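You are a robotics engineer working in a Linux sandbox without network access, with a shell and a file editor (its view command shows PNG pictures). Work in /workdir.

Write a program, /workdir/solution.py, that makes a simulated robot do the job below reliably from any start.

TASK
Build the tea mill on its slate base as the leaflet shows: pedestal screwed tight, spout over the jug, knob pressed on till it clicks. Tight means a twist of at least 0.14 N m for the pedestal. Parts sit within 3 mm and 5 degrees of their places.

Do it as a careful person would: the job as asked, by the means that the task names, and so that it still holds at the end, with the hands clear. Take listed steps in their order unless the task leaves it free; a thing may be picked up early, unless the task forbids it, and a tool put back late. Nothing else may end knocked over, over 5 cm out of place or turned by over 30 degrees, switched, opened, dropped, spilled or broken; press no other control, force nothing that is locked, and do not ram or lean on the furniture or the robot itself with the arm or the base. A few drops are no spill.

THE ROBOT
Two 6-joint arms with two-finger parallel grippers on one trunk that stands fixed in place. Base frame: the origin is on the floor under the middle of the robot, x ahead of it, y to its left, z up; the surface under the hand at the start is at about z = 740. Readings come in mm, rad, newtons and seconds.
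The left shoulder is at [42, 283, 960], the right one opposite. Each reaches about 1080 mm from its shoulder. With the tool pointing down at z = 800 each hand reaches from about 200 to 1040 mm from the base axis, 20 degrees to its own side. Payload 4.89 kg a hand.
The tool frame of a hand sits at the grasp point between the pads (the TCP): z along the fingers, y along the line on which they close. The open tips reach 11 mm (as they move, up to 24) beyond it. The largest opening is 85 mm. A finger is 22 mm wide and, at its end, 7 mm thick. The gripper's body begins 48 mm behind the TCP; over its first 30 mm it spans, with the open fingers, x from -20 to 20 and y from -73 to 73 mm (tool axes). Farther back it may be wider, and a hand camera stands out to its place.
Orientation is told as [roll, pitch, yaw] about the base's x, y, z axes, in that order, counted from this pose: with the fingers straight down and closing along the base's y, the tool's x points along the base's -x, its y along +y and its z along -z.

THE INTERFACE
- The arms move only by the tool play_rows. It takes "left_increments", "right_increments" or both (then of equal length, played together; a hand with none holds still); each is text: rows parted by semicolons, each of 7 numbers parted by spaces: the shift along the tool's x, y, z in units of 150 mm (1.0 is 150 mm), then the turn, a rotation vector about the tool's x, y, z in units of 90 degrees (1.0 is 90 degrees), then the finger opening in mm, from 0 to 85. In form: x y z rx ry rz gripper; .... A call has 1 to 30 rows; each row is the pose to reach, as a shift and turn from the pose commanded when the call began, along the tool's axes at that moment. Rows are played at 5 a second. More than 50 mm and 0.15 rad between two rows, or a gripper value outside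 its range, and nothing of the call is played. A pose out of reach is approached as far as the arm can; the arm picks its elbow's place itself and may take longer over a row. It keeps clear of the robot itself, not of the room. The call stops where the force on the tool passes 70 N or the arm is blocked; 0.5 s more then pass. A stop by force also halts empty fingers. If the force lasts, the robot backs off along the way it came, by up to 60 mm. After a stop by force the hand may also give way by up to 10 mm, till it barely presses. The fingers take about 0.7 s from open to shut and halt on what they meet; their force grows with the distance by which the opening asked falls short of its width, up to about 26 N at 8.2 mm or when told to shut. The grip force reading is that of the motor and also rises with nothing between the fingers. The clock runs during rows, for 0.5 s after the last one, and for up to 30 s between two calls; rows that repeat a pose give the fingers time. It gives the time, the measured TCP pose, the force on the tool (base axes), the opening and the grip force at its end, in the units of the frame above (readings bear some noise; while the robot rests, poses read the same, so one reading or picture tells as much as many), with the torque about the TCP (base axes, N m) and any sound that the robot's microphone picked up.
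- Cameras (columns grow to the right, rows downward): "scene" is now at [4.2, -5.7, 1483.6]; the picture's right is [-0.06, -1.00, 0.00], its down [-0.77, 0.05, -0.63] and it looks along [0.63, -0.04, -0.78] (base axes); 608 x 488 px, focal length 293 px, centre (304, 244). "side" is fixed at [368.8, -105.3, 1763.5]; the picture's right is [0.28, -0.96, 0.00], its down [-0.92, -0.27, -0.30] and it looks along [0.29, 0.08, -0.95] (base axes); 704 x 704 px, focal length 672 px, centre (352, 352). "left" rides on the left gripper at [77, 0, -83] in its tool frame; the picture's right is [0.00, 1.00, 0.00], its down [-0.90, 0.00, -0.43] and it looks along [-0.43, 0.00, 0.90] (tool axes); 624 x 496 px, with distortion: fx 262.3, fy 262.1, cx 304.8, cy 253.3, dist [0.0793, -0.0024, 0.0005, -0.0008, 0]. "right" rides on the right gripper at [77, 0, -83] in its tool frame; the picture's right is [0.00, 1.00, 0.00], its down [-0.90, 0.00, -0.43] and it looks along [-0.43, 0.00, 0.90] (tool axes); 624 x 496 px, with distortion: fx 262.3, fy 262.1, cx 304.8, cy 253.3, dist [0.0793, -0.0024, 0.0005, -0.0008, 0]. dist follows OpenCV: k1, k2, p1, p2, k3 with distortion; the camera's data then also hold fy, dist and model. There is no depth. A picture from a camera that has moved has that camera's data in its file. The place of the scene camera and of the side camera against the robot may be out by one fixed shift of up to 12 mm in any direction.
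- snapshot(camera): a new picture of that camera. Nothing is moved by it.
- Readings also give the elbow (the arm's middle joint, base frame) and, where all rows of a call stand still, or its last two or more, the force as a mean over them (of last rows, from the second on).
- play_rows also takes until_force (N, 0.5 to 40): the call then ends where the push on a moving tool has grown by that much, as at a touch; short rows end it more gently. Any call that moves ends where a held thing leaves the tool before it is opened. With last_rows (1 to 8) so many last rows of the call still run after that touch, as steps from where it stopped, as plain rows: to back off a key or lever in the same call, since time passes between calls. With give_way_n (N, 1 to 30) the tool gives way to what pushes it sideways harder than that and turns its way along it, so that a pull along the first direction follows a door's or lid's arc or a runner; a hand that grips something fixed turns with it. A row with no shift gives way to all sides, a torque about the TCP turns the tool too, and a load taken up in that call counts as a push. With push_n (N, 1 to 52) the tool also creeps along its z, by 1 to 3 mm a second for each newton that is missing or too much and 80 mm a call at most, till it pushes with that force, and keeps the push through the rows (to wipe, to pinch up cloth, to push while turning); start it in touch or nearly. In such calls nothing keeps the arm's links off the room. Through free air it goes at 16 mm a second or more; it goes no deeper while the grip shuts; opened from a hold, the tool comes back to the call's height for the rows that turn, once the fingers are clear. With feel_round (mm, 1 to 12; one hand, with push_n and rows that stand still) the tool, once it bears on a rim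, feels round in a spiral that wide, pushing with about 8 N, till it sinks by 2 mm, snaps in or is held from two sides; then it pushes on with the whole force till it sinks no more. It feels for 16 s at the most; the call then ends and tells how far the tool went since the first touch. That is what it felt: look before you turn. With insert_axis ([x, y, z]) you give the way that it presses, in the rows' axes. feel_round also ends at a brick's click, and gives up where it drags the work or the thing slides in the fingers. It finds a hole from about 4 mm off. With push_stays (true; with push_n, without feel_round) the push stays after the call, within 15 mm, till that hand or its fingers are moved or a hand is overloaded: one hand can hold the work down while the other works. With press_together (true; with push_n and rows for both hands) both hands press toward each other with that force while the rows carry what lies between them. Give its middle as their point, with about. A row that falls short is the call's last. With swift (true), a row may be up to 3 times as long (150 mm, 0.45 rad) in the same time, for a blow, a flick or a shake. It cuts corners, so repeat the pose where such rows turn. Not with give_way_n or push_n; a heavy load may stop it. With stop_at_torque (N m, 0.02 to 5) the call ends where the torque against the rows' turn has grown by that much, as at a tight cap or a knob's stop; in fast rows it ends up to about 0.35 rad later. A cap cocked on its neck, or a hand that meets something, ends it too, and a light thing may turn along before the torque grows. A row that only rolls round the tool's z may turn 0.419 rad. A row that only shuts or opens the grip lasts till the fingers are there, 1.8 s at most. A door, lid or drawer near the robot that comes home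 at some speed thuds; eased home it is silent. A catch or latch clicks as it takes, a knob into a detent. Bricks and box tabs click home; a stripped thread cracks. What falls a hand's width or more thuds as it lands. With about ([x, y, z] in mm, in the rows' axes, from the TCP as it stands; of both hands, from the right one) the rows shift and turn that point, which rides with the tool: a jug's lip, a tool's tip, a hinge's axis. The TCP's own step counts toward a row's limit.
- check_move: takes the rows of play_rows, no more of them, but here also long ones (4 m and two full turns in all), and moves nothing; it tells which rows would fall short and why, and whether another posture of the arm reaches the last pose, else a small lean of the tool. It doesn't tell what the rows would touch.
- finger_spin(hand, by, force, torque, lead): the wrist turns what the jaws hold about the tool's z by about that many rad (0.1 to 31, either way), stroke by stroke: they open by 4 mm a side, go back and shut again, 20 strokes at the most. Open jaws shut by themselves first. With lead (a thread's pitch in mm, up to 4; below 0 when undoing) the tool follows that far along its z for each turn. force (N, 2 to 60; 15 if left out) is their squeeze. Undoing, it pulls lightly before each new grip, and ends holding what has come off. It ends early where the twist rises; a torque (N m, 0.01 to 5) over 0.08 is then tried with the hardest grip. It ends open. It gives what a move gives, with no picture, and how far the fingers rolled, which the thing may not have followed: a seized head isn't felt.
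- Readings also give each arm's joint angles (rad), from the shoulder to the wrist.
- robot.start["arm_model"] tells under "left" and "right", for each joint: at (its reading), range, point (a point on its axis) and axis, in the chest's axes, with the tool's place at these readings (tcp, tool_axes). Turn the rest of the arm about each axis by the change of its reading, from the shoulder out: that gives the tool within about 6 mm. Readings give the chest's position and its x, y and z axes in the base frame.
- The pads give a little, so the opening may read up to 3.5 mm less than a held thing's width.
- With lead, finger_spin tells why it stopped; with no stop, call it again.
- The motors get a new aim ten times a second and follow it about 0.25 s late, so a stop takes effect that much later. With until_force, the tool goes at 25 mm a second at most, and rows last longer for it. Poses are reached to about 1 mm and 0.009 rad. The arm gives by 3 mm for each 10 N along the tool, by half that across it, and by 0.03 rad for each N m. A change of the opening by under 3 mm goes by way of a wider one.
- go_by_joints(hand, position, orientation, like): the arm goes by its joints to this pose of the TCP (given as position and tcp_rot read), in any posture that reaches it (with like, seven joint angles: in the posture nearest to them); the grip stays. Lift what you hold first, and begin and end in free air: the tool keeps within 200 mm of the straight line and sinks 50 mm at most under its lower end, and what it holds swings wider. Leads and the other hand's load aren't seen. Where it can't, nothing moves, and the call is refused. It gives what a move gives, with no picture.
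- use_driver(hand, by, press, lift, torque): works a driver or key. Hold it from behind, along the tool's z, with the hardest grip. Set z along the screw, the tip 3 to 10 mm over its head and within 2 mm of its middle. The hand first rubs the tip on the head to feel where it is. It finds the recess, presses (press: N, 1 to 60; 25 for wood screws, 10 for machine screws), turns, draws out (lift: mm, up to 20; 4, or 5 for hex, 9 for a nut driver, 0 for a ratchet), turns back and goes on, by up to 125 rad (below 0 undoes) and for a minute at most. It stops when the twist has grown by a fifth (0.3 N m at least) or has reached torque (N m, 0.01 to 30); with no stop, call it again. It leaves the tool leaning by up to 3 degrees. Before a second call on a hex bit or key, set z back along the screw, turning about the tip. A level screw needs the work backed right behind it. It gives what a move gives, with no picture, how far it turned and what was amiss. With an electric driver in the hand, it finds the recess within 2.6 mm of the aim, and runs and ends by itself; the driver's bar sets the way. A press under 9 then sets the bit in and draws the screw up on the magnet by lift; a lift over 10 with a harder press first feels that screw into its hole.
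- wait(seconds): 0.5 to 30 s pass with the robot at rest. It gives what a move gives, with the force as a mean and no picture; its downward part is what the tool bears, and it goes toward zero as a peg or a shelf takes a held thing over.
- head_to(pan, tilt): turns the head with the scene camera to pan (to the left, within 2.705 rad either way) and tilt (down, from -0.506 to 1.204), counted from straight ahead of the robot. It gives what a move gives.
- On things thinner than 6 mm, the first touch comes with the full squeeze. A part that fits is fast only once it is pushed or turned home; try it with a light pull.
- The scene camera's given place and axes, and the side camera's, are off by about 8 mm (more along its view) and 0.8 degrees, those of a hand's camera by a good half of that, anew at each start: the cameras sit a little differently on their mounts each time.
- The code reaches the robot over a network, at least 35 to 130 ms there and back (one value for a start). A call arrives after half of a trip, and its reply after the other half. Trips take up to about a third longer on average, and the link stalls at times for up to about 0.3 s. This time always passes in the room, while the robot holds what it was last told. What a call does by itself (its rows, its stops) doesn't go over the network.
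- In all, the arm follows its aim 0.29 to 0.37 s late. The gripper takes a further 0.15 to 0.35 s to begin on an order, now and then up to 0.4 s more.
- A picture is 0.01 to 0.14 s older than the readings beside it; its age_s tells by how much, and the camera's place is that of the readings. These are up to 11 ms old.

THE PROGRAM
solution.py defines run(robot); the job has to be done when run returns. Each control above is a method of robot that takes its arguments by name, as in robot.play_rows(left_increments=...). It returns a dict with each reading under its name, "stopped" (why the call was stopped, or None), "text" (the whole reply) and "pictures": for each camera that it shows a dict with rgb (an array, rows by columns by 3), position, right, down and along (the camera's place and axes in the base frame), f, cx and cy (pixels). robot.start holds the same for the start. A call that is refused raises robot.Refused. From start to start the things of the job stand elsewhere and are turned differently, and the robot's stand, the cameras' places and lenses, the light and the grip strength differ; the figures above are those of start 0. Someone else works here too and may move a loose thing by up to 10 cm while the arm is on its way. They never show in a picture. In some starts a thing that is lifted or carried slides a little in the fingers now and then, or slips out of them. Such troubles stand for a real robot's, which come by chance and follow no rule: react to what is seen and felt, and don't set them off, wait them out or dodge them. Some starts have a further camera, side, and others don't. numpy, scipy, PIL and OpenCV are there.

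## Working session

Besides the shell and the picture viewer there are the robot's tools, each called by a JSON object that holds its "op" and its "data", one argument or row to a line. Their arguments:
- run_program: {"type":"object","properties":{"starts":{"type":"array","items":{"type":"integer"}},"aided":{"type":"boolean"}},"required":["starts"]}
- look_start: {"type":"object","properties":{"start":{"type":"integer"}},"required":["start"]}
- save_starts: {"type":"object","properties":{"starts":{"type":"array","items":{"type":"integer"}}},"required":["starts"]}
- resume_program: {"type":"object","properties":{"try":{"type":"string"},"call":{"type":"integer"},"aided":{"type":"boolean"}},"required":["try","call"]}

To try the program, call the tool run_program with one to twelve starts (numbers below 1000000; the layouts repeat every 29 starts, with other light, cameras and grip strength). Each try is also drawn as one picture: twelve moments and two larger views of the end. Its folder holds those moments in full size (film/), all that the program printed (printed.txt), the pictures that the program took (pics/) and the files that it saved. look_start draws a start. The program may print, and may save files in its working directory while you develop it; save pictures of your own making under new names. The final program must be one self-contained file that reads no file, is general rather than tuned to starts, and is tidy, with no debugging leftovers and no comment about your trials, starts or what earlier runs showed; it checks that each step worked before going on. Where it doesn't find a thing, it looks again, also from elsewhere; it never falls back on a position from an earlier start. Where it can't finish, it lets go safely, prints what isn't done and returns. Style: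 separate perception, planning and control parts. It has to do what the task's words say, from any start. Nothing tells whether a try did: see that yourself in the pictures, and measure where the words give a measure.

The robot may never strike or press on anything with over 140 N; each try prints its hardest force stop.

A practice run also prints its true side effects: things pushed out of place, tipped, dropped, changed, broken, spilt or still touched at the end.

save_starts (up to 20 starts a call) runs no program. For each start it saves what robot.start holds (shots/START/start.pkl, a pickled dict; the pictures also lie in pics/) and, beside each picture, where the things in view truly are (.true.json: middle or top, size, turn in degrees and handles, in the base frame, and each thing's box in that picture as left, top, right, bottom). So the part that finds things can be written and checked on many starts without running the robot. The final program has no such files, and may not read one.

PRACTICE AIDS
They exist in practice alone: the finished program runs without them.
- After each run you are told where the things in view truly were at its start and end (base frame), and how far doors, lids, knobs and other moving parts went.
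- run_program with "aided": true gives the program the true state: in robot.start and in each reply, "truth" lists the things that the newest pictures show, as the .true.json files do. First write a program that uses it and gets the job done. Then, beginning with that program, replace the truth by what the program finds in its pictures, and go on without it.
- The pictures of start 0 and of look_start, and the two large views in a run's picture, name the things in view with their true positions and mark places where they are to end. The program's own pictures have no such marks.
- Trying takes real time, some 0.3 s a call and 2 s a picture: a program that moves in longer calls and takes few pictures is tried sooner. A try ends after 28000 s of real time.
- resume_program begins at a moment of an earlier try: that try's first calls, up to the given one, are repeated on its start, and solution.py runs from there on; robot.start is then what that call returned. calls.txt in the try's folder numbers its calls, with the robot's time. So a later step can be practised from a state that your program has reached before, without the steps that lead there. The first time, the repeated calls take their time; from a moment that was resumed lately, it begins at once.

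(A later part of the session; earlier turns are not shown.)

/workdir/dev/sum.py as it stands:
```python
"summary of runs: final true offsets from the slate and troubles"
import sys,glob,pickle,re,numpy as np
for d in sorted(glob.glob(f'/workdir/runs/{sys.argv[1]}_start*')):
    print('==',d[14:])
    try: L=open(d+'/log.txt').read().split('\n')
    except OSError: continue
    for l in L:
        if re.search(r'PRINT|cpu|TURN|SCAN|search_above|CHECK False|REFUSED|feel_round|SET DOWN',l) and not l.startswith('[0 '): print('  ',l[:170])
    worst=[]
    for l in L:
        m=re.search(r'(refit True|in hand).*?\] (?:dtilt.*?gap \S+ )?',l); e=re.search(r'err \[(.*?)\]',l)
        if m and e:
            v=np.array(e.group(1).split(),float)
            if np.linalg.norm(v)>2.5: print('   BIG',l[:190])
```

```bash
cd /workdir && cat src/f_plan.py src/g_control.py
```

```text
# =============================================================================
# Planning: the arm's reach, clearances, routes, grasps and places
# =============================================================================

CAMERA_BOX = np.array([(20.0, -26.0, -125.0), (102.0, 26.0, -68.0)])
LINK_RADIUS = 58.0
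BODY_FRONT = 185.0                 # the hand keeps ahead of this x, clear of the trunk and the shoulders
# The box round the other hand when that is parked, with y counted toward its side.
PARKED_HAND = np.array([(140.0, 290.0, 1335.0), (420.0, 540.0, 2000.0)])
LEAST_SLACK = 0.05
ROW_SHIFT, ROW_TURN = 40.0, 0.13
LEAN_CAMERA_UP, LEAN_CAMERA_DOWN = 1.06, 0.52
# Roomy places (x, y toward the arm's side, height) for routes to go by, and side steps on the way there.
HUBS = ((480, 150, 300), (420, 40, 360), (560, 0, 320), (480, 300, 220))
SIDE_STEPS = ((0, 0, 0), (0, 0, 110), (0, 110, 0), (0, -110, 0), (-200, 0, 0), (-150, 150, 40), (-150, -150, 40))
HOVER = 22.0                       # between the hand or its load and what it is about to meet


class Trouble(Exception):
    """A step did not go as meant; it may be tried again."""


class Stuck(Exception):
    """A step can't be done."""


class Arm:
    """The kinematics of one arm."""

    def __init__(self, start, side):
        model = start["arm_model"][side]
        chest = Pose(np.array(start["chest position"], float), np.array(start["chest axes"], float).T)
        moving = norm(np.array(model["axis"])) > 0.5
        self._home, self._limits = np.array(model["at"])[moving], np.array(model["range"])[moving]
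        self._points = chest.outward(np.array(model["point"])[moving])
        self._axes = unit(np.array(model["axis"])[moving] @ chest.axes.T)
        self._tool = chest @ Pose(np.array(model["tcp"], float), np.array(model["tool_axes"], float).T)
        self._roll_sign = np.sign(self._axes[5] @ self._tool.axis)
        self._pointed = lru_cache(maxsize=4096)(self._point)
        self.shoulder = self._points[0]

    def _forward(self, joints):
        """The tool's pose, and a point on each joint's axis with that axis."""
        carried, points, axes = Pose(), [], []
        for point, axis, angle in zip(self._points, self._axes, joints - self._home):
            points.append(carried.outward(point))
            axes.append(carried.axes @ axis)
            rotation = turn(axis * angle)
            carried = carried @ Pose(point - rotation @ point, rotation)
        return carried @ self._tool, np.array(points), np.array(axes)

    def _point(self, origin, direction):
        """Joint angles that put the tool here, pointing this way, in the arm's usual posture."""
        joints, direction = self._home.copy(), unit(direction)
        for _ in range(25):
            tool, points, axes = self._forward(joints)
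            error = np.r_[origin - tool.origin, 300 * np.cross(tool.axis, direction)]
            if norm(error) < 1:
                return joints
            rates = np.c_[np.cross(axes, tool.origin - points),
                          300 * (axes - np.outer(axes @ tool.axis, tool.axis))][:5]
            step = np.linalg.solve(rates @ rates.T + 100 * np.eye(5), rates @ error)
            joints[:5] += step * min(1, 0.4 / np.abs(step).max())
        return None

    def joints(self, pose):
        """The joint angles for a pose of the tool, or None where it is out of reach."""
        joints = self._pointed(tuple(pose.origin.round()), tuple(pose.axis.round(2)))
        if joints is None:
            return None
        tool, _, axes = self._forward(joints)
        return np.r_[joints[:5], wrap(joints[5] + turn_vector(pose.axes @ tool.axes.T) @ axes[5])]

    def slack(self, pose):
        """How far the joints are from their limits and the wrist from lining up; below 0 out of reach."""
        joints = self.joints(pose)
        if joints is None:
            return -1.0
        margins = np.minimum(joints - self._limits[:, 0], self._limits[:, 1] - joints)
        return min(*margins[:5], 3 * margins[5], abs(np.sin(joints[4])) - 0.3)

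    def links(self, pose):
        """Points along the forearm and the wrist."""
        _, points, axes = self._forward(self.joints(pose))
        wrist = points[5] + axes[5] * ((points[4] - points[5]) @ axes[5])
        bends = [*points[2:5], wrist, (wrist + points[5]) / 2]
        return np.concatenate([np.linspace(a, b, 2 + int(norm(b - a) / 45)) for a, b in zip(bends, bends[1:])])

    def roll_between(self, start, goal):
        """The tool's turn about its own axis that the last joint makes between two poses."""
        ends = self.joints(start), self.joints(goal)
        return 0.0 if ends[0] is None or ends[1] is None else (ends[1][5] - ends[0][5]) * self._roll_sign

    def glide(self, start, goal, step=ROW_SHIFT):
        """Poses a row apart along a straight line, turning the way round that the wrist can."""
        lean = turn_vector(swing(start.axis, goal.axis))
        roll = turn_vector((turn(lean) @ start.axes).T @ goal.axes)[2]
        roll += 2 * np.pi * np.round((self.roll_between(start, goal) - roll) / (2 * np.pi))
        shift = goal.origin - start.origin
        count = int(np.ceil(max(norm(shift) / step, np.hypot(norm(lean), roll) / ROW_TURN, 1e-3)))
        return [Pose(start.origin + shift * share, turn(lean * share) @ start.axes @ turn(UP * roll * share))
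                for share in np.arange(1, count + 1) / count]


def overhead(arm, x, y, height=270):
    """A pose high over the table, with y counted toward the arm's own side."""
    return Pose(np.array([x, y * np.sign(arm.shoulder[1]), TABLE_HEIGHT + height]), tool_axes(0))


def parking(arm):
    """A pose so high that the other hand can work under it."""
    return overhead(arm, 340, 400, 610)


def scanning(arm, offset):
    """Poses from which the camera sees the arm's half of the table."""
    return [overhead(arm, x - offset / 2, y - offset)
            for x, y in ((570, 390), (720, 390), (720, 130), (570, 130), (420, 130), (420, 390))]


def hand_boxes(gap, load=None, sweep=0.0):
    """Boxes in the tool's frame round the hand and its load, drawn out backward by `sweep`."""
    boxes = [*gripper_boxes(gap), CAMERA_BOX]
    if load:
        boxes.append([load.points.min(0), load.points.max(0)])
    return np.array(boxes) - [UP * sweep, UP * 0]


def bounds(pose, boxes):
    """The least and the greatest x, y and z that boxes in this frame reach."""
    spans = boxes[:, :, None] * pose.axes
    return pose.origin + spans.min(1).sum(-1).min(0), pose.origin + spans.max(1).sum(-1).max(0)


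def lowest(pose, boxes):
    return bounds(pose, boxes)[0][2]


def distance_to_boxes(points, boxes):
    """For each point the distance to the nearest box; below 0 inside one."""
    outside = np.maximum(boxes[:, 0] - points[:, None], points[:, None] - boxes[:, 1])
    return (norm(np.maximum(outside, 0)) + np.minimum(outside.max(-1), 0)).min(1)


def backed_off(pose, distance):
    return pose.shifted(-pose.axis * distance)


def righted(axis):
    """Axes of a tool that leans as far as it may to bring this axis of its load upright."""
    middle, play = (LEAN_CAMERA_UP - LEAN_CAMERA_DOWN) / 2, (LEAN_CAMERA_UP + LEAN_CAMERA_DOWN) / 2 + 0.06
    lean = wrap(np.arctan2(axis[0], -axis[2]) - middle)
    if abs(lean) > play:
        axis = turn([0, -middle - np.sign(lean) * play, 0]) @ -UP
    return swing(axis, UP)


@dataclass(frozen=True)
class Grasp:
    """A pose of the tool at a part, the openings before and at the grip, and the way in."""
    pose: Pose
    opening: float
    width: float
    depth: float
    cost: float = 0.0

    @property
    def hover(self):
        return backed_off(self.pose, self.depth + HOVER)


class Planner:
    """Chooses poses and routes for one arm among the things of a scene.

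    `setbacks` are poses at which something went wrong; others are preferred to them.
    """
    FAR = 60.0

    def __init__(self, scene, arm):
        self.scene, self.arm = scene, arm
        self.setbacks = []
        self._other_hand = np.sort(PARKED_HAND * [1, -np.sign(arm.shoulder[1]), 1], 0)

    def clearances(self, pose, boxes, but=()):
        """Distances of the hand and of the arm from the room, from the robot and from each thing."""
        links, (low, high) = self.arm.links(pose), bounds(pose, boxes)
        gaps = [min(low[2], links[:, 2].min() - LINK_RADIUS) - self.scene.table,
                self.scene.wall - max(high[0], links[:, 0].max() + LINK_RADIUS),
                min(low[0], links[-1, 0] - LINK_RADIUS) - BODY_FRONT,
                distance_to_boxes(links, np.array([self.scene.shelf, self._other_hand])).min() - LINK_RADIUS]
        for thing in self.scene.solids(*but):
            if distance_to_boxes(pose.inward(thing.middle[None]), boxes)[0] < thing.reach + self.FAR:
                gaps.append(distance_to_boxes(pose.inward(thing.points), boxes).min())
            if norm(links - thing.middle).min() < thing.reach + LINK_RADIUS + self.FAR:
                gaps.append(norm(thing.points[::3, None] - links).min() - LINK_RADIUS)
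        return np.array(gaps)

    def risk(self, pose, boxes, but=()):
        """A cost for coming near things or the joints' limits; 100 or more where the pose can't be taken."""
        slack = self.arm.slack(pose)
        if slack < LEAST_SLACK:
            return np.inf
        gaps = self.clearances(pose, boxes, but)
        clutter = distance_to_boxes(pose.inward(self.scene.clutter), boxes).min(initial=self.FAR)
        return float(np.exp(-gaps.clip(-15) / 6).sum() + 100 * (gaps < -0.5).sum()
                     + np.exp(-max(clutter, 0) / 15) + 20 * max(0.2 - slack, 0))

    def effort(self, start, goal):
        """A cost for the wrist's turn on the way to a pose, and for the setbacks near it."""
        distances = [norm(goal.twist_to(pose) * [1, 1, 1, 50, 50, 50]) for pose in self.setbacks]
        return 0.03 * abs(self.arm.roll_between(start, goal)) + 2 * np.exp(-np.array(distances) / 60).sum()

    def aloft(self, pose, boxes, extra=0.0):
        """The pose, raised if need be so that the boxes keep the scene's headroom."""
        lack = self.scene.headroom(pose.origin) + extra - lowest(pose, boxes)
        return pose.shifted(UP * max(lack, 0))

    def _routes(self, start, goal, boxes):
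        """Lists of corners from start to goal, the plainest and lowest first."""
        def raised(pose, extra):
            own_hang = pose.origin[2] - lowest(pose, boxes)
            return self.aloft(pose, boxes, extra + hang - own_hang)

        if norm((goal.origin - start.origin)[:2]) < 90:
            yield [start, goal]
        hang = max(pose.origin[2] - lowest(pose, boxes) for pose in (start, goal))
        low = raised(start, 0), raised(goal, 0)
        line = self.arm.glide(*low)
        halfway = line[(len(line) - 1) // 2]
        over_mill = [pose for pose in line if self.scene.near_mill(pose.origin)]
        over_mill = [pose for pose in over_mill[:1] + over_mill[-1:] if raised(pose, -5).origin[2] > pose.origin[2]]
        for extra in (0, 40, 85, 130, 180, 230):
            ends = raised(start, extra), raised(goal, extra)
            yield [start, ends[0], *(raised(pose, extra) for pose in over_mill), ends[1], goal]
            yield [start, low[0], raised(halfway, extra), low[1], goal]
            for near in (650, 520):
                bends = [pose.shifted([min(near - pose.origin[0], 0), 0, 0]) for pose in ends]
                yield [start, ends[0], *bends, ends[1], goal]

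    def _routes_by_hubs(self, start, goal, boxes, clear):
        """Lists of corners that lead to a roomy place by a way that is `clear`, turn there, and lead on."""
        def way_out(pose, hub):
            low, there = self.aloft(pose, boxes), self.aloft(Pose(overhead(self.arm, *hub).origin, pose.axes), boxes)
            return next(filter(clear, ([pose, low, low.shifted(step), there] for step in SIDE_STEPS)), None)

        for hub in HUBS:
            if (out := way_out(start, hub)) and (back := way_out(goal, hub)):
                yield out + back[::-1]

    def route(self, start, goal, gap, load=None):
        """Poses a row apart that lead the hand and its load clear of everything, pausing at corners."""
        boxes = hand_boxes(gap, load)
        ends = [(pose, self.clearances(pose, boxes).min(), self.arm.slack(pose))
                for pose in (start, goal) if self.arm.joints(pose) is not None]

        def passable(pose):
            wanted = min([berth] + [min(0.6 * room, room - 1) + 0.1 * norm((pose.origin - end.origin)[:2])
                                    for end, room, _ in ends])
            return (self.arm.slack(pose) > min([LEAST_SLACK] + [slack - 0.03 for _, _, slack in ends])
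                    and self.clearances(pose, boxes).min() > wanted)

        def legs(corners):
            return [self.arm.glide(a, b) for a, b in zip(corners, corners[1:]) if norm(a.twist_to(b)) > 1e-3]

        def clear(corners):
            return all(passable(pose) for leg in legs(corners) for pose in leg)

        for berth in (20.0, 4.0):
            for corners in chain(self._routes(start, goal, boxes), self._routes_by_hubs(start, goal, boxes, clear)):
                if clear(corners):
                    return [pose for leg in legs(corners) for pose in (*leg, leg[-1])] or [goal]
        raise Trouble("there is no clear way for the arm")

    def viewpoint(self, start, target, rise, gap, load=None, eyes=(), but=()):
        """A pose above a target that shows it well, and from another side than the given eyes."""
        boxes, options = hand_boxes(gap, load), []
        upright = swing(start.axes @ load.pose.axis, UP) @ start.axes if load else tool_axes(0)
        for lead, share in ((55, 1), (75, 1)) if load else ((0, 1), (40, 1), (80, 1), (0, 0.7), (-60, 0.7)):
            for yaw in circle(16):
                axes = turn(UP * yaw) @ upright
                pose = self.aloft(Pose(target + UP * rise * share - axes[:, 0] * lead, axes), boxes)
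                eye = pose.outward(CAMERA_IN_TOOL)
                hidden = any(thing.hides(target[None], eye)[0] for thing in self.scene.standing(*but))
                alike = sum(np.exp(-(norm(eye - other) / 75) ** 2) for other in eyes)
                flaws = 0.002 * abs(lead) + 2 * (1 - share) + 2 * hidden + 1.5 * alike
                options.append((self.effort(start, pose) + flaws, pose))
        best = (100, None)
        for cost, pose in sorted(options, key=lambda option: option[0]):
            if cost < best[0]:
                best = min(best, (cost + 12 * self.risk(pose, boxes), pose), key=lambda option: option[0])
        if best[1] is None:
            raise Trouble("there is no pose from which to look")
        return best[1]

    def views_of_slate(self, gap):
        """Close views of the slate from several sides and slants, as calibration needs them."""
        boxes, side = hand_boxes(gap), np.sign(self.arm.shoulder[1])
        sight, poses = unit([-0.24, 0, 0.97]), []
        for yaw, pitch, distance in ((1.5, 0.25, 180), (0, 0.2, 170), (0, -0.25, 200), (-1.5, 0, 190)):
            axes = tool_axes(side * yaw, pitch)
            pose = Pose(self.scene.slate.middle - axes @ (CAMERA_IN_TOOL + sight * distance), axes)
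            pose = self.aloft(pose, boxes, 8)
            poses += [pose] if self.risk(pose, boxes) < 1 else []
        return poses

    def _grasps_of_standing(self, part, thing):
        """Grasps along the part's axis, from above."""
        reach = Pose(UP * (part.tips + fingertip(part.width)))
        for yaw in circle(24):
            pose = thing.pose @ reach @ Pose(axes=tool_axes(yaw))
            cost = 0.0
            if part.shape is DISH:
                cost = 0.05 * (1 + np.cos(yaw))
                held = pose.inverse() @ thing.pose
                if part.base in self.scene.built and self.arm.slack(self.scene.seat(part) @ held.inverse()) < 0.3:
                    cost += 5
            yield pose, part.width, thing.shape.body.height - part.tips, cost

    def _grasps_of_lying(self, part, thing):
        """Grasps across the part's waist, leaning toward its top so that it can be turned upright."""
        height, width = part.heel if part.heel and thing.pose.tilt > np.pi - LEANING else part.waist
        across = norm(thing.pose.axis[:2]) > 0.2
        way = np.arctan2(thing.pose.axis[1], thing.pose.axis[0])
        for skew in (0, 0.08, -0.08, 0.17, -0.17) if across else circle(12):
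            toward = heading(way + skew)
            for lean, side in ((LEAN_CAMERA_DOWN, 1), (0.35, 1), (0.18, 1), (0, 1), (LEAN_CAMERA_UP, -1), (0.8, -1)):
                axis = -(UP * np.cos(lean) + toward * np.sin(lean))
                first = side * (toward * np.cos(lean) - UP * np.sin(lean))
                axes = np.stack([first, np.cross(axis, first), axis], 1)
                left = max(thing.pose.tilt - lean - (LEAN_CAMERA_UP if side > 0 else LEAN_CAMERA_DOWN), 0)
                for bite in (13, 9, 5, 2):
                    pose = Pose(thing.pose.outward(UP * height) + axis * (bite - fingertip(width)), axes)
                    depth = fingertip(width) - pose.inward(thing.points)[:, 2].min()
                    yield pose, width, depth, 2 * left + abs(skew) * across + 0.5 * (side < 0) + 2.5 / bite

    def grasp(self, part, start):
        """The best grasp of a loose part; its cost is 100 or more if there is none."""
        thing = self.scene.loose[part]
        kinds = self._grasps_of_standing if thing.pose.tilt < LEANING else self._grasps_of_lying
        options = [Grasp(pose, min(width + room, 85), width, depth, cost + narrow + self.effort(start, pose))
                   for pose, width, depth, cost in kinds(part, thing) for room, narrow in ((18, 0), (10, 0.25))]
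        best = replace(options[0], cost=np.inf)
        for grasp in sorted(options, key=lambda grasp: grasp.cost):
            if grasp.cost < best.cost and self.arm.slack(grasp.hover) > LEAST_SLACK:
                boxes = np.concatenate([hand_boxes(gap, sweep=grasp.depth + HOVER)
                                        for gap in (grasp.opening, grasp.width)])
                cost = grasp.cost + self.risk(grasp.pose, boxes, [part])
                best = replace(grasp, cost=cost) if cost < best.cost else best
        return best

    def reaches(self, place):
        """Whether the hand, pointing down, can work at this place and look at it."""
        return all(max(self.arm.slack(Pose(place + UP * rise, tool_axes(yaw))) for yaw in (0, 1.5)) > 0.25
                   for rise in (40, 150))

    def seating(self, part, held, gap, start):
        """The tool's pose with the held part on its seat, or None if the hand can't put it there."""
        boxes, seat = hand_boxes(gap, sweep=60), self.scene.seat(part)
        yaws = (seat.inverse() @ start @ held.pose).yaw + circle(24) if held.shape.round else [0]
        poses = [seat @ level_pose(yaw=yaw) @ held.pose.inverse() for yaw in yaws]
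        costs = [self.risk(pose, boxes, [part.base]) + self.effort(start, pose)
                 + (np.inf if self.arm.slack(pose.shifted(UP * (part.entry + HOVER))) < LEAST_SLACK else 0)
                 + (0.3 * (3 - self.arm.slack(pose)) if part.fastening == "screw" else 0) for pose in poses]
        pose = poses[np.argmin(costs)]
        return pose if min(costs) < 100 and pose.axis[2] < -np.cos(0.3) else None

    def resting(self, held, gap, start, suits):
        """The tool's pose with the held part as upright and as low as can be at a free spot that `suits`."""
        upright = righted(held.pose.axis)
        crowd = np.concatenate([thing.points[::5, :2] for thing in self.scene.solids()])
        spots = self.scene.bare_spots
        spots = spots[cKDTree(crowd).query(spots)[0] > held.shape.body.radius + 35]
        detours = (norm(spots - start.origin[:2]) + 0.7 * norm(spots - self.scene.slate.middle[:2])) / 400
        boxes, options = hand_boxes(gap, sweep=70), []
        height = -min((held.points @ upright[2]).min(), lowest(Pose(axes=upright), boxes) - 4)
        for detour, spot in sorted(zip(detours, map(tuple, spots)))[::3]:
            for yaw in circle(16) if len(options) < 50 and suits(np.r_[spot, self.scene.table]) else ():
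                axes = turn(UP * yaw) @ upright
                pose = Pose(np.r_[spot - (axes @ held.middle)[:2], self.scene.table + height], axes)
                risk = self.risk(pose, boxes)
                if risk < 100 and min(map(self.arm.slack, (backed_off(pose, 70), pose.shifted(UP * 130)))) > 0.2:
                    sideways = 1 - abs(np.sin(self.arm.joints(pose)[4]))
                    options.append((detour + self.effort(start, pose) + 6 * risk + 2 * sideways, pose))
        if not options:
            raise Trouble("there is no free spot to set the part down")
        return min(options, key=lambda option: option[0])[1]

    def spout_pinch(self, dish, start):
        """A grasp astride the spout, and the tool's poses that swing it round to its place."""
        seat, now = self.scene.seat(dish), self.scene.built[dish].pose
        error = (seat.inverse() @ now).yaw
        turns = [now @ level_pose(yaw=-angle) for angle in np.linspace(0, error, 2 + int(abs(error) / 0.05))]
        opening, width = 36.0, 15.5
        boxes = np.concatenate([hand_boxes(gap, sweep=10 + HOVER) for gap in (opening, width)])
        options = []
        for lean in (0.15, 0.3, 0.45):
            for yaw in (0, np.pi):
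                axes = turn([0, lean, 0]) @ tool_axes(yaw)
                arc = [frame @ Pose([57, 0, 14] - axes[:, 2] * fingertip(width), axes) for frame in turns]
                cost = max(self.risk(pose, boxes, [dish]) for pose in arc) + self.effort(start, arc[0]) + lean
                options.append((Grasp(arc[0], opening, width, 10, cost), arc))
        return min(options, key=lambda option: option[0].cost)


# =============================================================================
# Control: moving a hand, gripping, touching and turning
# =============================================================================

ROW_UNITS = np.array([150.0] * 3 + [np.pi / 2] * 3)
CALL_ROWS, CALL_TURN = 30, 2.6
WIDEST = 85.0
TOUCH = 4.0
THREAD_PITCH = 1.25
TIGHT = 0.2                        # N m, with a margin over the 0.14 that is asked


class Dropped(Trouble):
    """The held part has left the fingers."""


class Hand:
    """One arm with its gripper and its camera. What it holds is `held`, in the tool's frame.

    Rows are counted from the measured pose, so each call makes up for the error of the last.
    """

    def __init__(self, robot, side, scene, sounds):
        self.robot, self.side = robot, side
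        self.arm = Arm(robot.start, side)
        self.planner = Planner(scene, self.arm)
        self.camera = Camera()
        self.held = None
        self.sounds = sounds
        self._read(robot.start)
        self.goal = self.pose
        self._opening = self._grip_width = min(self.gap, WIDEST)

    def _read(self, reply):
        roll, pitch, yaw = reply[f"{self.side}_tcp_rot"]
        self.pose = Pose(np.array(reply[f"{self.side}_position"], float), tool_axes(yaw, pitch, roll))
        self.gap = float(reply[f"{self.side}_finger_gap"])
        self.sounds += [line for line in reply.get("text", "").splitlines() if line.startswith("heard")]

    def _call(self, control, **arguments):
        """Use one of the robot's controls; gives why it stopped, or an empty text."""
        try:
            reply = getattr(self.robot, control)(**arguments)
        except self.robot.Refused as refusal:
            raise Trouble(f"the robot refused a move: {refusal}") from refusal
        self._read(reply)
        stop = reply["stopped"] or ""
        if self.held and ("left the tool" in stop or self.gap < self._grip_width / 2):
            self.held = None
            raise Dropped("it slipped out of the fingers")
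        return stop

    def _play(self, poses, **options):
        rows = [np.r_[self.pose.twist_to(pose) / ROW_UNITS, self._opening] for pose in poses]
        text = "; ".join(" ".join(f"{value:.5f}" for value in row) for row in rows)
        return self._call("play_rows", **{f"{self.side}_increments": text}, **options)

    @property
    def load(self):
        """What the hand holds, in the base frame."""
        return self.held and self.held.at(self.pose @ self.held.pose)

    def follow(self, poses):
        """Go through poses that lie a row apart, in free air."""
        while poses:
            poses = self.arm.glide(self.pose, poses[0], 46)[:-1] + poses
            near = [norm(self.pose.twist_to(pose)[3:]) < CALL_TURN for pose in poses[:CALL_ROWS]] + [False]
            rows, poses = poses[:near.index(False)], poses[near.index(False):]
            stop = self._play(rows)
            error = self.pose.twist_to(rows[-1])
            if stop or norm(error[:3]) > 20 or norm(error[3:]) > 0.1:
                raise Trouble(f"the arm didn't get there: {stop or 'it fell short'}")

    def glide(self, goal, step=ROW_SHIFT):
        self.follow([*self.arm.glide(self.pose, goal, step), goal])

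    def travel(self, goal, opening=None):
        """Go to a pose by a clear route; empty fingers take the given opening on the way."""
        self.goal = goal
        poses = self.planner.route(self.pose, goal, max(self.gap, opening or 0), self.held)
        self._opening = opening or self._opening
        self.follow(poses)

    def settle(self, goal):
        """Make up for what the last move missed."""
        for _ in range(4):
            error = self.pose.twist_to(goal)
            if norm(error * [1, 1, 0.4, 50, 50, 25]) < 0.55:
                return
            if self._play([self.pose.twisted(0.8 * error)]):
                raise Trouble("the hand met something")

    def advance(self, goal, step, force=TOUCH):
        """Go straight toward a pose till the tool touches something; tells whether it did."""
        step = max(step, norm(goal.origin - self.pose.origin) / CALL_ROWS)
        return bool(self._play(self.arm.glide(self.pose, goal, step), until_force=force))

    def withdraw(self, distance):
        self.glide(backed_off(self.pose, distance), 10)

    def press(self, force, **options):
        self._play([self.pose] * 4, push_n=force, **options)

    def open(self, opening):
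        """Let go; gives what was held, in the base frame."""
        load, self.held, self._opening = self.load, None, min(opening, WIDEST)
        self._play([self.pose])
        return load

    def grip(self, thing, width):
        """Shut the fingers on a thing, which they draw into their middle."""
        self._opening = 0.0
        self._play([self.pose])
        if abs(self.gap - width) > 4.5:
            raise Trouble("the fingers didn't shut on it")
        held = thing.at(self.pose.inverse() @ thing.pose)
        axes = swing(held.pose.axis, unit(held.pose.axis * [1, 0, 1])) @ held.pose.axes
        self.held = held.at(Pose(held.middle * [1, 0, 1] - axes[:, 2] * held.shape.body.height / 2, axes))
        self._grip_width = self.gap

    def spin(self, angle):
        """Turn what lies between the fingers along its thread; tells whether it came tight."""
        self.held = None
        stop = self._call("finger_spin", hand=self.side, by=angle, force=20, torque=TIGHT,
                          lead=np.sign(angle) * THREAD_PITCH)
        self._opening = min(self.gap, WIDEST)
        return "rose to the torque" in stop

    def picture(self):
        """Take a picture; it also tells how a held part sits in the fingers now."""
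        shot = self.robot.snapshot(camera=self.side)["pictures"][self.side]
        picture = Picture(shot, self.camera, self.pose, self.gap)
        if self.held:
            self.held = in_hand(self.held, picture) or self.held
            picture.held = self.load
        return picture
```

{"op": "run_program", "data": {
  "starts": [121,125,126,127,128,129,130,131],
  "aided": true
}}

```text
start 121: the program ran to its end; ended at 968 s after 402 calls; force stops 0; side effects: none; picture: runs/020_start121/film.png
truly, at the start (base frame, mm): slate base middle [585.0, 70.0, 756.0], turned -90.0 degrees; spout dish middle [497.0, -187.0, 761.0], turned 161.0 degrees; blue seal ring middle [432.0, 163.0, 744.0], turned 148.0 degrees; valve core middle [747.0, 351.0, 761.0], turned 164.0 degrees; brewing pot middle [515.0, 391.0, 777.0], turned -109.0 degrees; steel strainer middle [728.0, 110.0, 755.0], turned 2.0 degrees; brewing pot lid middle [821.0, 349.0, 751.0], turned 144.0 degrees; serving jug middle [813.0, -225.0, 768.0], turned -80.0 degrees; sipping cup middle [526.0, -343.0, 758.0], turned -153.0 degrees; sipping cup middle [662.0, -212.0, 766.0], turned 58.0 degrees; pedestal middle [711.0, 208.0, 772.0], turned -22.0 degrees; wooden knob middle [427.0, 54.0, 750.0], turned 34.0 degrees; mill parts board middle [630.0, 341.0, 750.0], turned -96.0 degrees; mill ware board middle [630.0, -180.0, 744.0], turned -90.0 degrees; tea mill leaflet middle [889.0, 49.0, 873.0], turned -93.0 degrees
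truly, at the end (base frame, mm): slate base middle [585.0, 70.0, 756.0], turned -90.0 degrees; spout dish middle [596.0, 135.0, 832.0], turned -90.0 degrees; blue seal ring middle [596.0, 147.0, 833.0], turned 149.0 degrees; valve core middle [597.0, 147.0, 849.0], turned 150.0 degrees; brewing pot middle [597.0, 147.0, 866.0], turned -139.0 degrees; steel strainer middle [596.0, 146.0, 889.0], turned 2.0 degrees; brewing pot lid middle [596.0, 146.0, 909.0], turned 128.0 degrees; serving jug middle [597.0, 68.0, 784.0], turned -65.0 degrees; sipping cup middle [622.0, -18.0, 774.0], turned -168.0 degrees; sipping cup middle [548.0, -17.0, 774.0], turned 73.0 degrees; pedestal middle [596.0, 145.0, 792.0], turned -15.0 degrees; wooden knob middle [596.0, 146.0, 922.0], turned 32.0 degrees
knob: it isn't where it was
The tea mill is built.

start 125: the program ran to its end; ended at 891 s after 372 calls; force stops 0; side effects: none; picture: runs/020_start125/film.png
truly, at the start (base frame, mm): slate base middle [484.0, 76.0, 756.0], turned -33.0 degrees; spout dish middle [437.0, -128.0, 755.0], turned 6.0 degrees; blue seal ring middle [850.0, 298.0, 744.0], turned 61.0 degrees; valve core middle [666.0, 127.0, 753.0], turned 68.0 degrees; brewing pot middle [424.0, 369.0, 769.0], turned -32.0 degrees; steel strainer middle [534.0, 502.0, 755.0], turned -17.0 degrees; brewing pot lid middle [646.0, 266.0, 759.0], turned 75.0 degrees; serving jug middle [630.0, -118.0, 776.0], turned 139.0 degrees; sipping cup middle [726.0, -11.0, 758.0], turned 42.0 degrees; sipping cup middle [645.0, -234.0, 766.0], turned -79.0 degrees; pedestal middle [729.0, 316.0, 780.0], turned 150.0 degrees; wooden knob middle [643.0, -321.0, 750.0], turned 26.0 degrees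; mill ware board middle [630.0, -180.0, 744.0], turned -90.0 degrees; mill parts board middle [630.0, 320.0, 750.0], turned -90.0 degrees
truly, at the end (base frame, mm): slate base middle [484.0, 76.0, 756.0], turned -33.0 degrees; spout dish middle [437.0, 121.0, 832.0], turned -33.0 degrees; blue seal ring middle [428.0, 128.0, 833.0], turned 31.0 degrees; valve core middle [429.0, 127.0, 849.0], turned 71.0 degrees; brewing pot middle [429.0, 127.0, 866.0], turned -62.0 degrees; steel strainer middle [427.0, 128.0, 889.0], turned -63.0 degrees; brewing pot lid middle [427.0, 129.0, 909.0], turned 64.0 degrees; serving jug middle [494.0, 86.0, 784.0], turned 151.0 degrees; sipping cup middle [577.0, 59.0, 774.0], turned 120.0 degrees; sipping cup middle [538.0, -3.0, 774.0], turned -138.0 degrees; pedestal middle [428.0, 127.0, 792.0], turned 125.0 degrees; wooden knob middle [427.0, 129.0, 922.0], turned 71.0 degrees
The tea mill is built.

start 126: the program ran to its end; ended at 940 s after 361 calls; force stops 0; side effects: none; picture: runs/020_start126/film.png
truly, at the start (base frame, mm): slate base middle [635.0, -80.0, 756.0], turned -90.0 degrees; spout dish middle [608.0, -482.0, 755.0], turned -72.0 degrees; blue seal ring middle [418.0, 140.0, 744.0], turned -5.0 degrees; valve core middle [742.0, 50.0, 753.0], turned -173.0 degrees; brewing pot middle [908.0, 179.0, 769.0], turned 78.0 degrees; steel strainer middle [686.0, 156.0, 763.0], turned 167.0 degrees; brewing pot lid middle [523.0, 338.0, 751.0], turned 147.0 degrees; serving jug middle [793.0, -116.0, 768.0], turned 14.0 degrees; sipping cup middle [732.0, -250.0, 766.0], turned -178.0 degrees; sipping cup middle [830.0, -462.0, 758.0], turned -42.0 degrees; pedestal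 middle [591.0, 90.0, 780.0], turned -92.0 degrees; wooden knob middle [471.0, -291.0, 750.0], turned -85.0 degrees; mill parts board middle [680.0, 170.0, 750.0], turned -90.0 degrees; mill ware board middle [680.0, -330.0, 744.0], turned -90.0 degrees
truly, at the end (base frame, mm): slate base middle [635.0, -80.0, 756.0], turned -90.0 degrees; spout dish middle [646.0, -15.0, 832.0], turned -90.0 degrees; blue seal ring middle [647.0, -4.0, 833.0], turned -3.0 degrees; valve core middle [646.0, -5.0, 849.0], turned -173.0 degrees; brewing pot middle [646.0, -5.0, 866.0], turned 62.0 degrees; steel strainer middle [647.0, -4.0, 889.0], turned 152.0 degrees; brewing pot lid middle [648.0, -4.0, 909.0], turned 116.0 degrees; serving jug middle [648.0, -84.0, 784.0], turned -16.0 degrees; sipping cup middle [598.0, -167.0, 774.0], turned 122.0 degrees; sipping cup middle [671.0, -167.0, 774.0], turned 32.0 degrees; pedestal middle [647.0, -5.0, 792.0], turned -85.0 degrees; wooden knob middle [648.0, -4.0, 922.0], turned -55.0 degrees
The tea mill is built.

start 127: the program ran to its end; ended at 1005 s after 419 calls; force stops 0; side effects: none; picture: runs/020_start127/film.png
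truly, at the start (base frame, mm): slate base middle [406.0, -1.0, 756.0], turned 10.0 degrees; spout dish middle [485.0, -199.0, 763.0], turned -91.0 degrees; blue seal ring middle [549.0, 312.0, 752.0], turned 171.0 degrees; valve core middle [582.0, 75.0, 753.0], turned -32.0 degrees; brewing pot middle [381.0, 241.0, 769.0], turned 96.0 degrees; steel strainer middle [453.0, 432.0, 755.0], turned 108.0 degrees; brewing pot lid middle [687.0, 343.0, 759.0], turned -132.0 degrees; serving jug middle [570.0, -378.0, 766.0], turned -174.0 degrees; sipping cup middle [574.0, -191.0, 766.0], turned -72.0 degrees; sipping cup middle [684.0, -302.0, 766.0], turned -137.0 degrees; pedestal middle [581.0, 411.0, 772.0], turned -64.0 degrees; wooden knob middle [379.0, -180.0, 750.0], turned -100.0 degrees; mill parts board middle [580.0, 270.0, 750.0], turned -90.0 degrees; mill ware board middle [583.0, -220.0, 744.0], turned -86.0 degrees
truly, at the end (base frame, mm): slate base middle [406.0, -1.0, 756.0], turned 10.0 degrees; spout dish middle [341.0, 0.0, 832.0], turned 10.0 degrees; blue seal ring middle [330.0, -1.0, 833.0], turned 127.0 degrees; valve core middle [331.0, -2.0, 849.0], turned -47.0 degrees; brewing pot middle [331.0, -1.0, 866.0], turned 66.0 degrees; steel strainer middle [330.0, -1.0, 889.0], turned 48.0 degrees; brewing pot lid middle [330.0, -2.0, 909.0], turned -176.0 degrees; serving jug middle [408.0, 12.0, 784.0], turned 98.0 degrees; sipping cup middle [487.0, 50.0, 774.0], turned -42.0 degrees; sipping cup middle [500.0, -24.0, 774.0], turned -122.0 degrees; pedestal middle [330.0, -2.0, 792.0], turned -118.0 degrees; wooden knob middle [330.0, -2.0, 922.0], turned -69.0 degrees
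jug: it isn't where it was
The tea mill is built.

start 128: the program ran to its end; ended at 868 s after 391 calls; force stops 0; side effects: none; picture: runs/020_start128/film.png
truly, at the start (base frame, mm): slate base middle [535.0, 20.0, 756.0], turned -90.0 degrees; spout dish middle [493.0, -217.0, 763.0], turned -93.0 degrees; blue seal ring middle [428.0, 391.0, 744.0], turned -7.0 degrees; valve core middle [415.0, 258.0, 753.0], turned -66.0 degrees; brewing pot middle [673.0, 107.0, 769.0], turned 11.0 degrees; steel strainer middle [664.0, 205.0, 763.0], turned 8.0 degrees; brewing pot lid middle [577.0, 433.0, 751.0], turned -11.0 degrees; serving jug middle [546.0, -341.0, 772.0], turned -97.0 degrees; sipping cup middle [684.0, -61.0, 758.0], turned 3.0 degrees; sipping cup middle [604.0, -256.0, 766.0], turned 19.0 degrees; pedestal middle [360.0, 18.0, 772.0], turned -79.0 degrees; wooden knob middle [732.0, -232.0, 750.0], turned 150.0 degrees; mill parts board middle [580.0, 270.0, 750.0], turned -90.0 degrees; mill ware board middle [580.0, -230.0, 744.0], turned -90.0 degrees; tea mill leaflet middle [849.0, 24.0, 873.0], turned -85.0 degrees
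truly, at the end (base frame, mm): slate base middle [535.0, 20.0, 756.0], turned -90.0 degrees; spout dish middle [548.0, 84.0, 832.0], turned -91.0 degrees; blue seal ring middle [549.0, 94.0, 833.0], turned -37.0 degrees; valve core middle [548.0, 94.0, 849.0], turned -71.0 degrees; brewing pot middle [548.0, 95.0, 866.0], turned 11.0 degrees; steel strainer middle [548.0, 94.0, 889.0], turned -7.0 degrees; brewing pot lid middle [547.0, 94.0, 909.0], turned -41.0 degrees; serving jug middle [547.0, 17.0, 784.0], turned -55.0 degrees; sipping cup middle [572.0, -67.0, 774.0], turned 3.0 degrees; sipping cup middle [498.0, -68.0, 774.0], turned 49.0 degrees; pedestal middle [547.0, 95.0, 792.0], turned -71.0 degrees; wooden knob middle [547.0, 94.0, 922.0], turned 179.0 degrees
The tea mill is built.

start 129: the program ran to its end; ended at 981 s after 407 calls; force stops 0; side effects: none; picture: runs/020_start129/film.png
truly, at the start (base frame, mm): slate base middle [510.0, -12.0, 756.0], turned -167.0 degrees; spout dish middle [440.0, -301.0, 761.0], turned -80.0 degrees; blue seal ring middle [418.0, 163.0, 744.0], turned 167.0 degrees; valve core middle [472.0, 310.0, 753.0], turned 81.0 degrees; brewing pot middle [610.0, 169.0, 777.0], turned -7.0 degrees; steel strainer middle [559.0, 318.0, 763.0], turned 114.0 degrees; brewing pot lid middle [762.0, 315.0, 758.0], turned -133.0 degrees; serving jug middle [715.0, -112.0, 768.0], turned 110.0 degrees; sipping cup middle [653.0, -239.0, 766.0], turned -1.0 degrees; sipping cup middle [721.0, -364.0, 762.0], turned 106.0 degrees; pedestal middle [706.0, 109.0, 772.0], turned -177.0 degrees; wooden knob middle [513.0, -198.0, 758.0], turned 11.0 degrees; mill ware board middle [574.0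, -307.0, 744.0], turned -105.0 degrees; tea mill leaflet middle [888.0, -93.0, 873.0], turned -89.0 degrees; mill parts board middle [632.0, 237.0, 750.0], turned -93.0 degrees
truly, at the end (base frame, mm): slate base middle [510.0, -12.0, 756.0], turned -167.0 degrees; spout dish middle [575.0, -10.0, 832.0], turned -167.0 degrees; blue seal ring middle [585.0, -6.0, 833.0], turned 158.0 degrees; valve core middle [585.0, -7.0, 849.0], turned 51.0 degrees; brewing pot middle [585.0, -7.0, 866.0], turned -25.0 degrees; steel strainer middle [586.0, -7.0, 889.0], turned 79.0 degrees; brewing pot lid middle [585.0, -7.0, 909.0], turned -165.0 degrees; serving jug middle [510.0, -24.0, 784.0], turned 124.0 degrees; sipping cup middle [432.0, -68.0, 774.0], turned 15.0 degrees; sipping cup middle [415.0, 5.0, 774.0], turned -177.0 degrees; pedestal middle [585.0, -7.0, 792.0], turned 174.0 degrees; wooden knob middle [585.0, -7.0, 922.0], turned 27.0 degrees
pot: it isn't where it was
The tea mill is built.

start 130: the program ran to its end; ended at 1031 s after 433 calls; force stops 0; side effects: none; picture: runs/020_start130/film.png
truly, at the start (base frame, mm): slate base middle [512.0, 61.0, 756.0], turned -2.0 degrees; spout dish middle [506.0, -189.0, 764.0], turned -20.0 degrees; blue seal ring middle [737.0, 277.0, 752.0], turned -91.0 degrees; valve core middle [602.0, 322.0, 761.0], turned -32.0 degrees; brewing pot middle [532.0, 235.0, 777.0], turned 81.0 degrees; steel strainer middle [702.0, 410.0, 763.0], turned 112.0 degrees; brewing pot lid middle [388.0, 301.0, 751.0], turned 23.0 degrees; serving jug middle [657.0, -227.0, 776.0], turned -97.0 degrees; sipping cup middle [629.0, -45.0, 761.0], turned 1.0 degrees; sipping cup middle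 [743.0, -310.0, 761.0], turned -148.0 degrees; pedestal middle [703.0, 17.0, 772.0], turned -81.0 degrees; wooden knob middle [680.0, 93.0, 750.0], turned -160.0 degrees; mill parts board middle [630.0, 320.0, 750.0], turned -90.0 degrees; mill ware board middle [627.0, -172.0, 744.0], turned -92.0 degrees
truly, at the end (base frame, mm): slate base middle [512.0, 61.0, 756.0], turned -2.0 degrees; spout dish middle [448.0, 75.0, 832.0], turned -2.0 degrees; blue seal ring middle [438.0, 76.0, 833.0], turned -121.0 degrees; valve core middle [437.0, 76.0, 849.0], turned -62.0 degrees; brewing pot middle [436.0, 77.0, 866.0], turned 51.0 degrees; steel strainer middle [437.0, 77.0, 889.0], turned 67.0 degrees; brewing pot lid middle [437.0, 76.0, 909.0], turned -6.0 degrees; serving jug middle [515.0, 73.0, 784.0], turned -7.0 degrees; sipping cup middle [599.0, 22.0, 774.0], turned -112.0 degrees; sipping cup middle [601.0, 94.0, 774.0], turned -113.0 degrees; pedestal middle [437.0, 75.0, 792.0], turned -60.0 degrees; wooden knob middle [437.0, 76.0, 922.0], turned -175.0 degrees
The tea mill is built.

start 131: the program ran to its end; ended at 861 s after 360 calls; force stops 0; side effects: none; picture: runs/020_start131/film.png
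truly, at the start (base frame, mm): slate base middle [535.0, 70.0, 756.0], turned -90.0 degrees; spout dish middle [588.0, -129.0, 763.0], turned -90.0 degrees; blue seal ring middle [639.0, 350.0, 752.0], turned 28.0 degrees; valve core middle [488.0, 443.0, 753.0], turned 93.0 degrees; brewing pot middle [464.0, 374.0, 777.0], turned -23.0 degrees; steel strainer middle [759.0, 440.0, 755.0], turned 30.0 degrees; brewing pot lid middle [687.0, 171.0, 751.0], turned 3.0 degrees; serving jug middle [385.0, -132.0, 768.0], turned -82.0 degrees; sipping cup middle [397.0, -237.0, 758.0], turned -179.0 degrees; sipping cup middle [719.0, -325.0, 758.0], turned 157.0 degrees; pedestal middle [638.0, 275.0, 780.0], turned -107.0 degrees; wooden knob middle [667.0, -225.0, 758.0], turned 164.0 degrees; mill ware board middle [580.0, -180.0, 744.0], turned -90.0 degrees; mill parts board middle [580.0, 320.0, 750.0], turned -90.0 degrees; tea mill leaflet middle [845.0, 84.0, 873.0], turned -93.0 degrees
truly, at the end (base frame, mm): slate base middle [535.0, 70.0, 756.0], turned -90.0 degrees; spout dish middle [546.0, 133.0, 832.0], turned -90.0 degrees; blue seal ring middle [546.0, 144.0, 833.0], turned -2.0 degrees; valve core middle [547.0, 145.0, 849.0], turned 63.0 degrees; brewing pot middle [547.0, 145.0, 866.0], turned -54.0 degrees; steel strainer middle [547.0, 145.0, 889.0], turned 1.0 degrees; brewing pot lid middle [548.0, 144.0, 909.0], turned 3.0 degrees; serving jug middle [547.0, 67.0, 784.0], turned -82.0 degrees; sipping cup middle [572.0, -18.0, 774.0], turned 151.0 degrees; sipping cup middle [499.0, -18.0, 774.0], turned 172.0 degrees; pedestal middle [547.0, 145.0, 792.0], turned -116.0 degrees; wooden knob middle [548.0, 144.0, 922.0], turned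 -165.0 degrees
The tea mill is built.
```

```bash
cd /workdir && python3 dev/sum.py 020 | head -80; ls runs/020_start121
```

```text
== 020_start121
   [346 835s] PRINT knob: it isn't where it was
   [401 958s] PRINT The tea mill is built.
   [402 968s] cpu 244 MB 340
== 020_start125
   [370 880s] PRINT The tea mill is built.
   [372 891s] cpu 198 MB 336
== 020_start126
   [360 929s] PRINT The tea mill is built.
   [361 940s] cpu 224 MB 331
== 020_start127
   [60 148s] SET DOWN jug
   [118 391s] PRINT jug: it isn't where it was
   [417 993s] PRINT The tea mill is built.
   [419 1005s] cpu 254 MB 326
== 020_start128
   [390 859s] PRINT The tea mill is built.
   [391 868s] cpu 216 MB 331
== 020_start129
   [60 149s] SET DOWN cup 2
   [276 698s] PRINT pot: it isn't where it was
   [405 970s] PRINT The tea mill is built.
   [407 980s] cpu 228 MB 334
== 020_start130
   [60 151s] SET DOWN cup 1
   [82 227s] SET DOWN cup 2
   [432 1022s] PRINT The tea mill is built.
   [433 1031s] cpu 263 MB 337
== 020_start131
   [359 852s] PRINT The tea mill is built.
   [360 861s] cpu 213 MB 331
calls.txt
film
film.png
log.txt
pics
printed.txt
replies.pkl
solution.py
```

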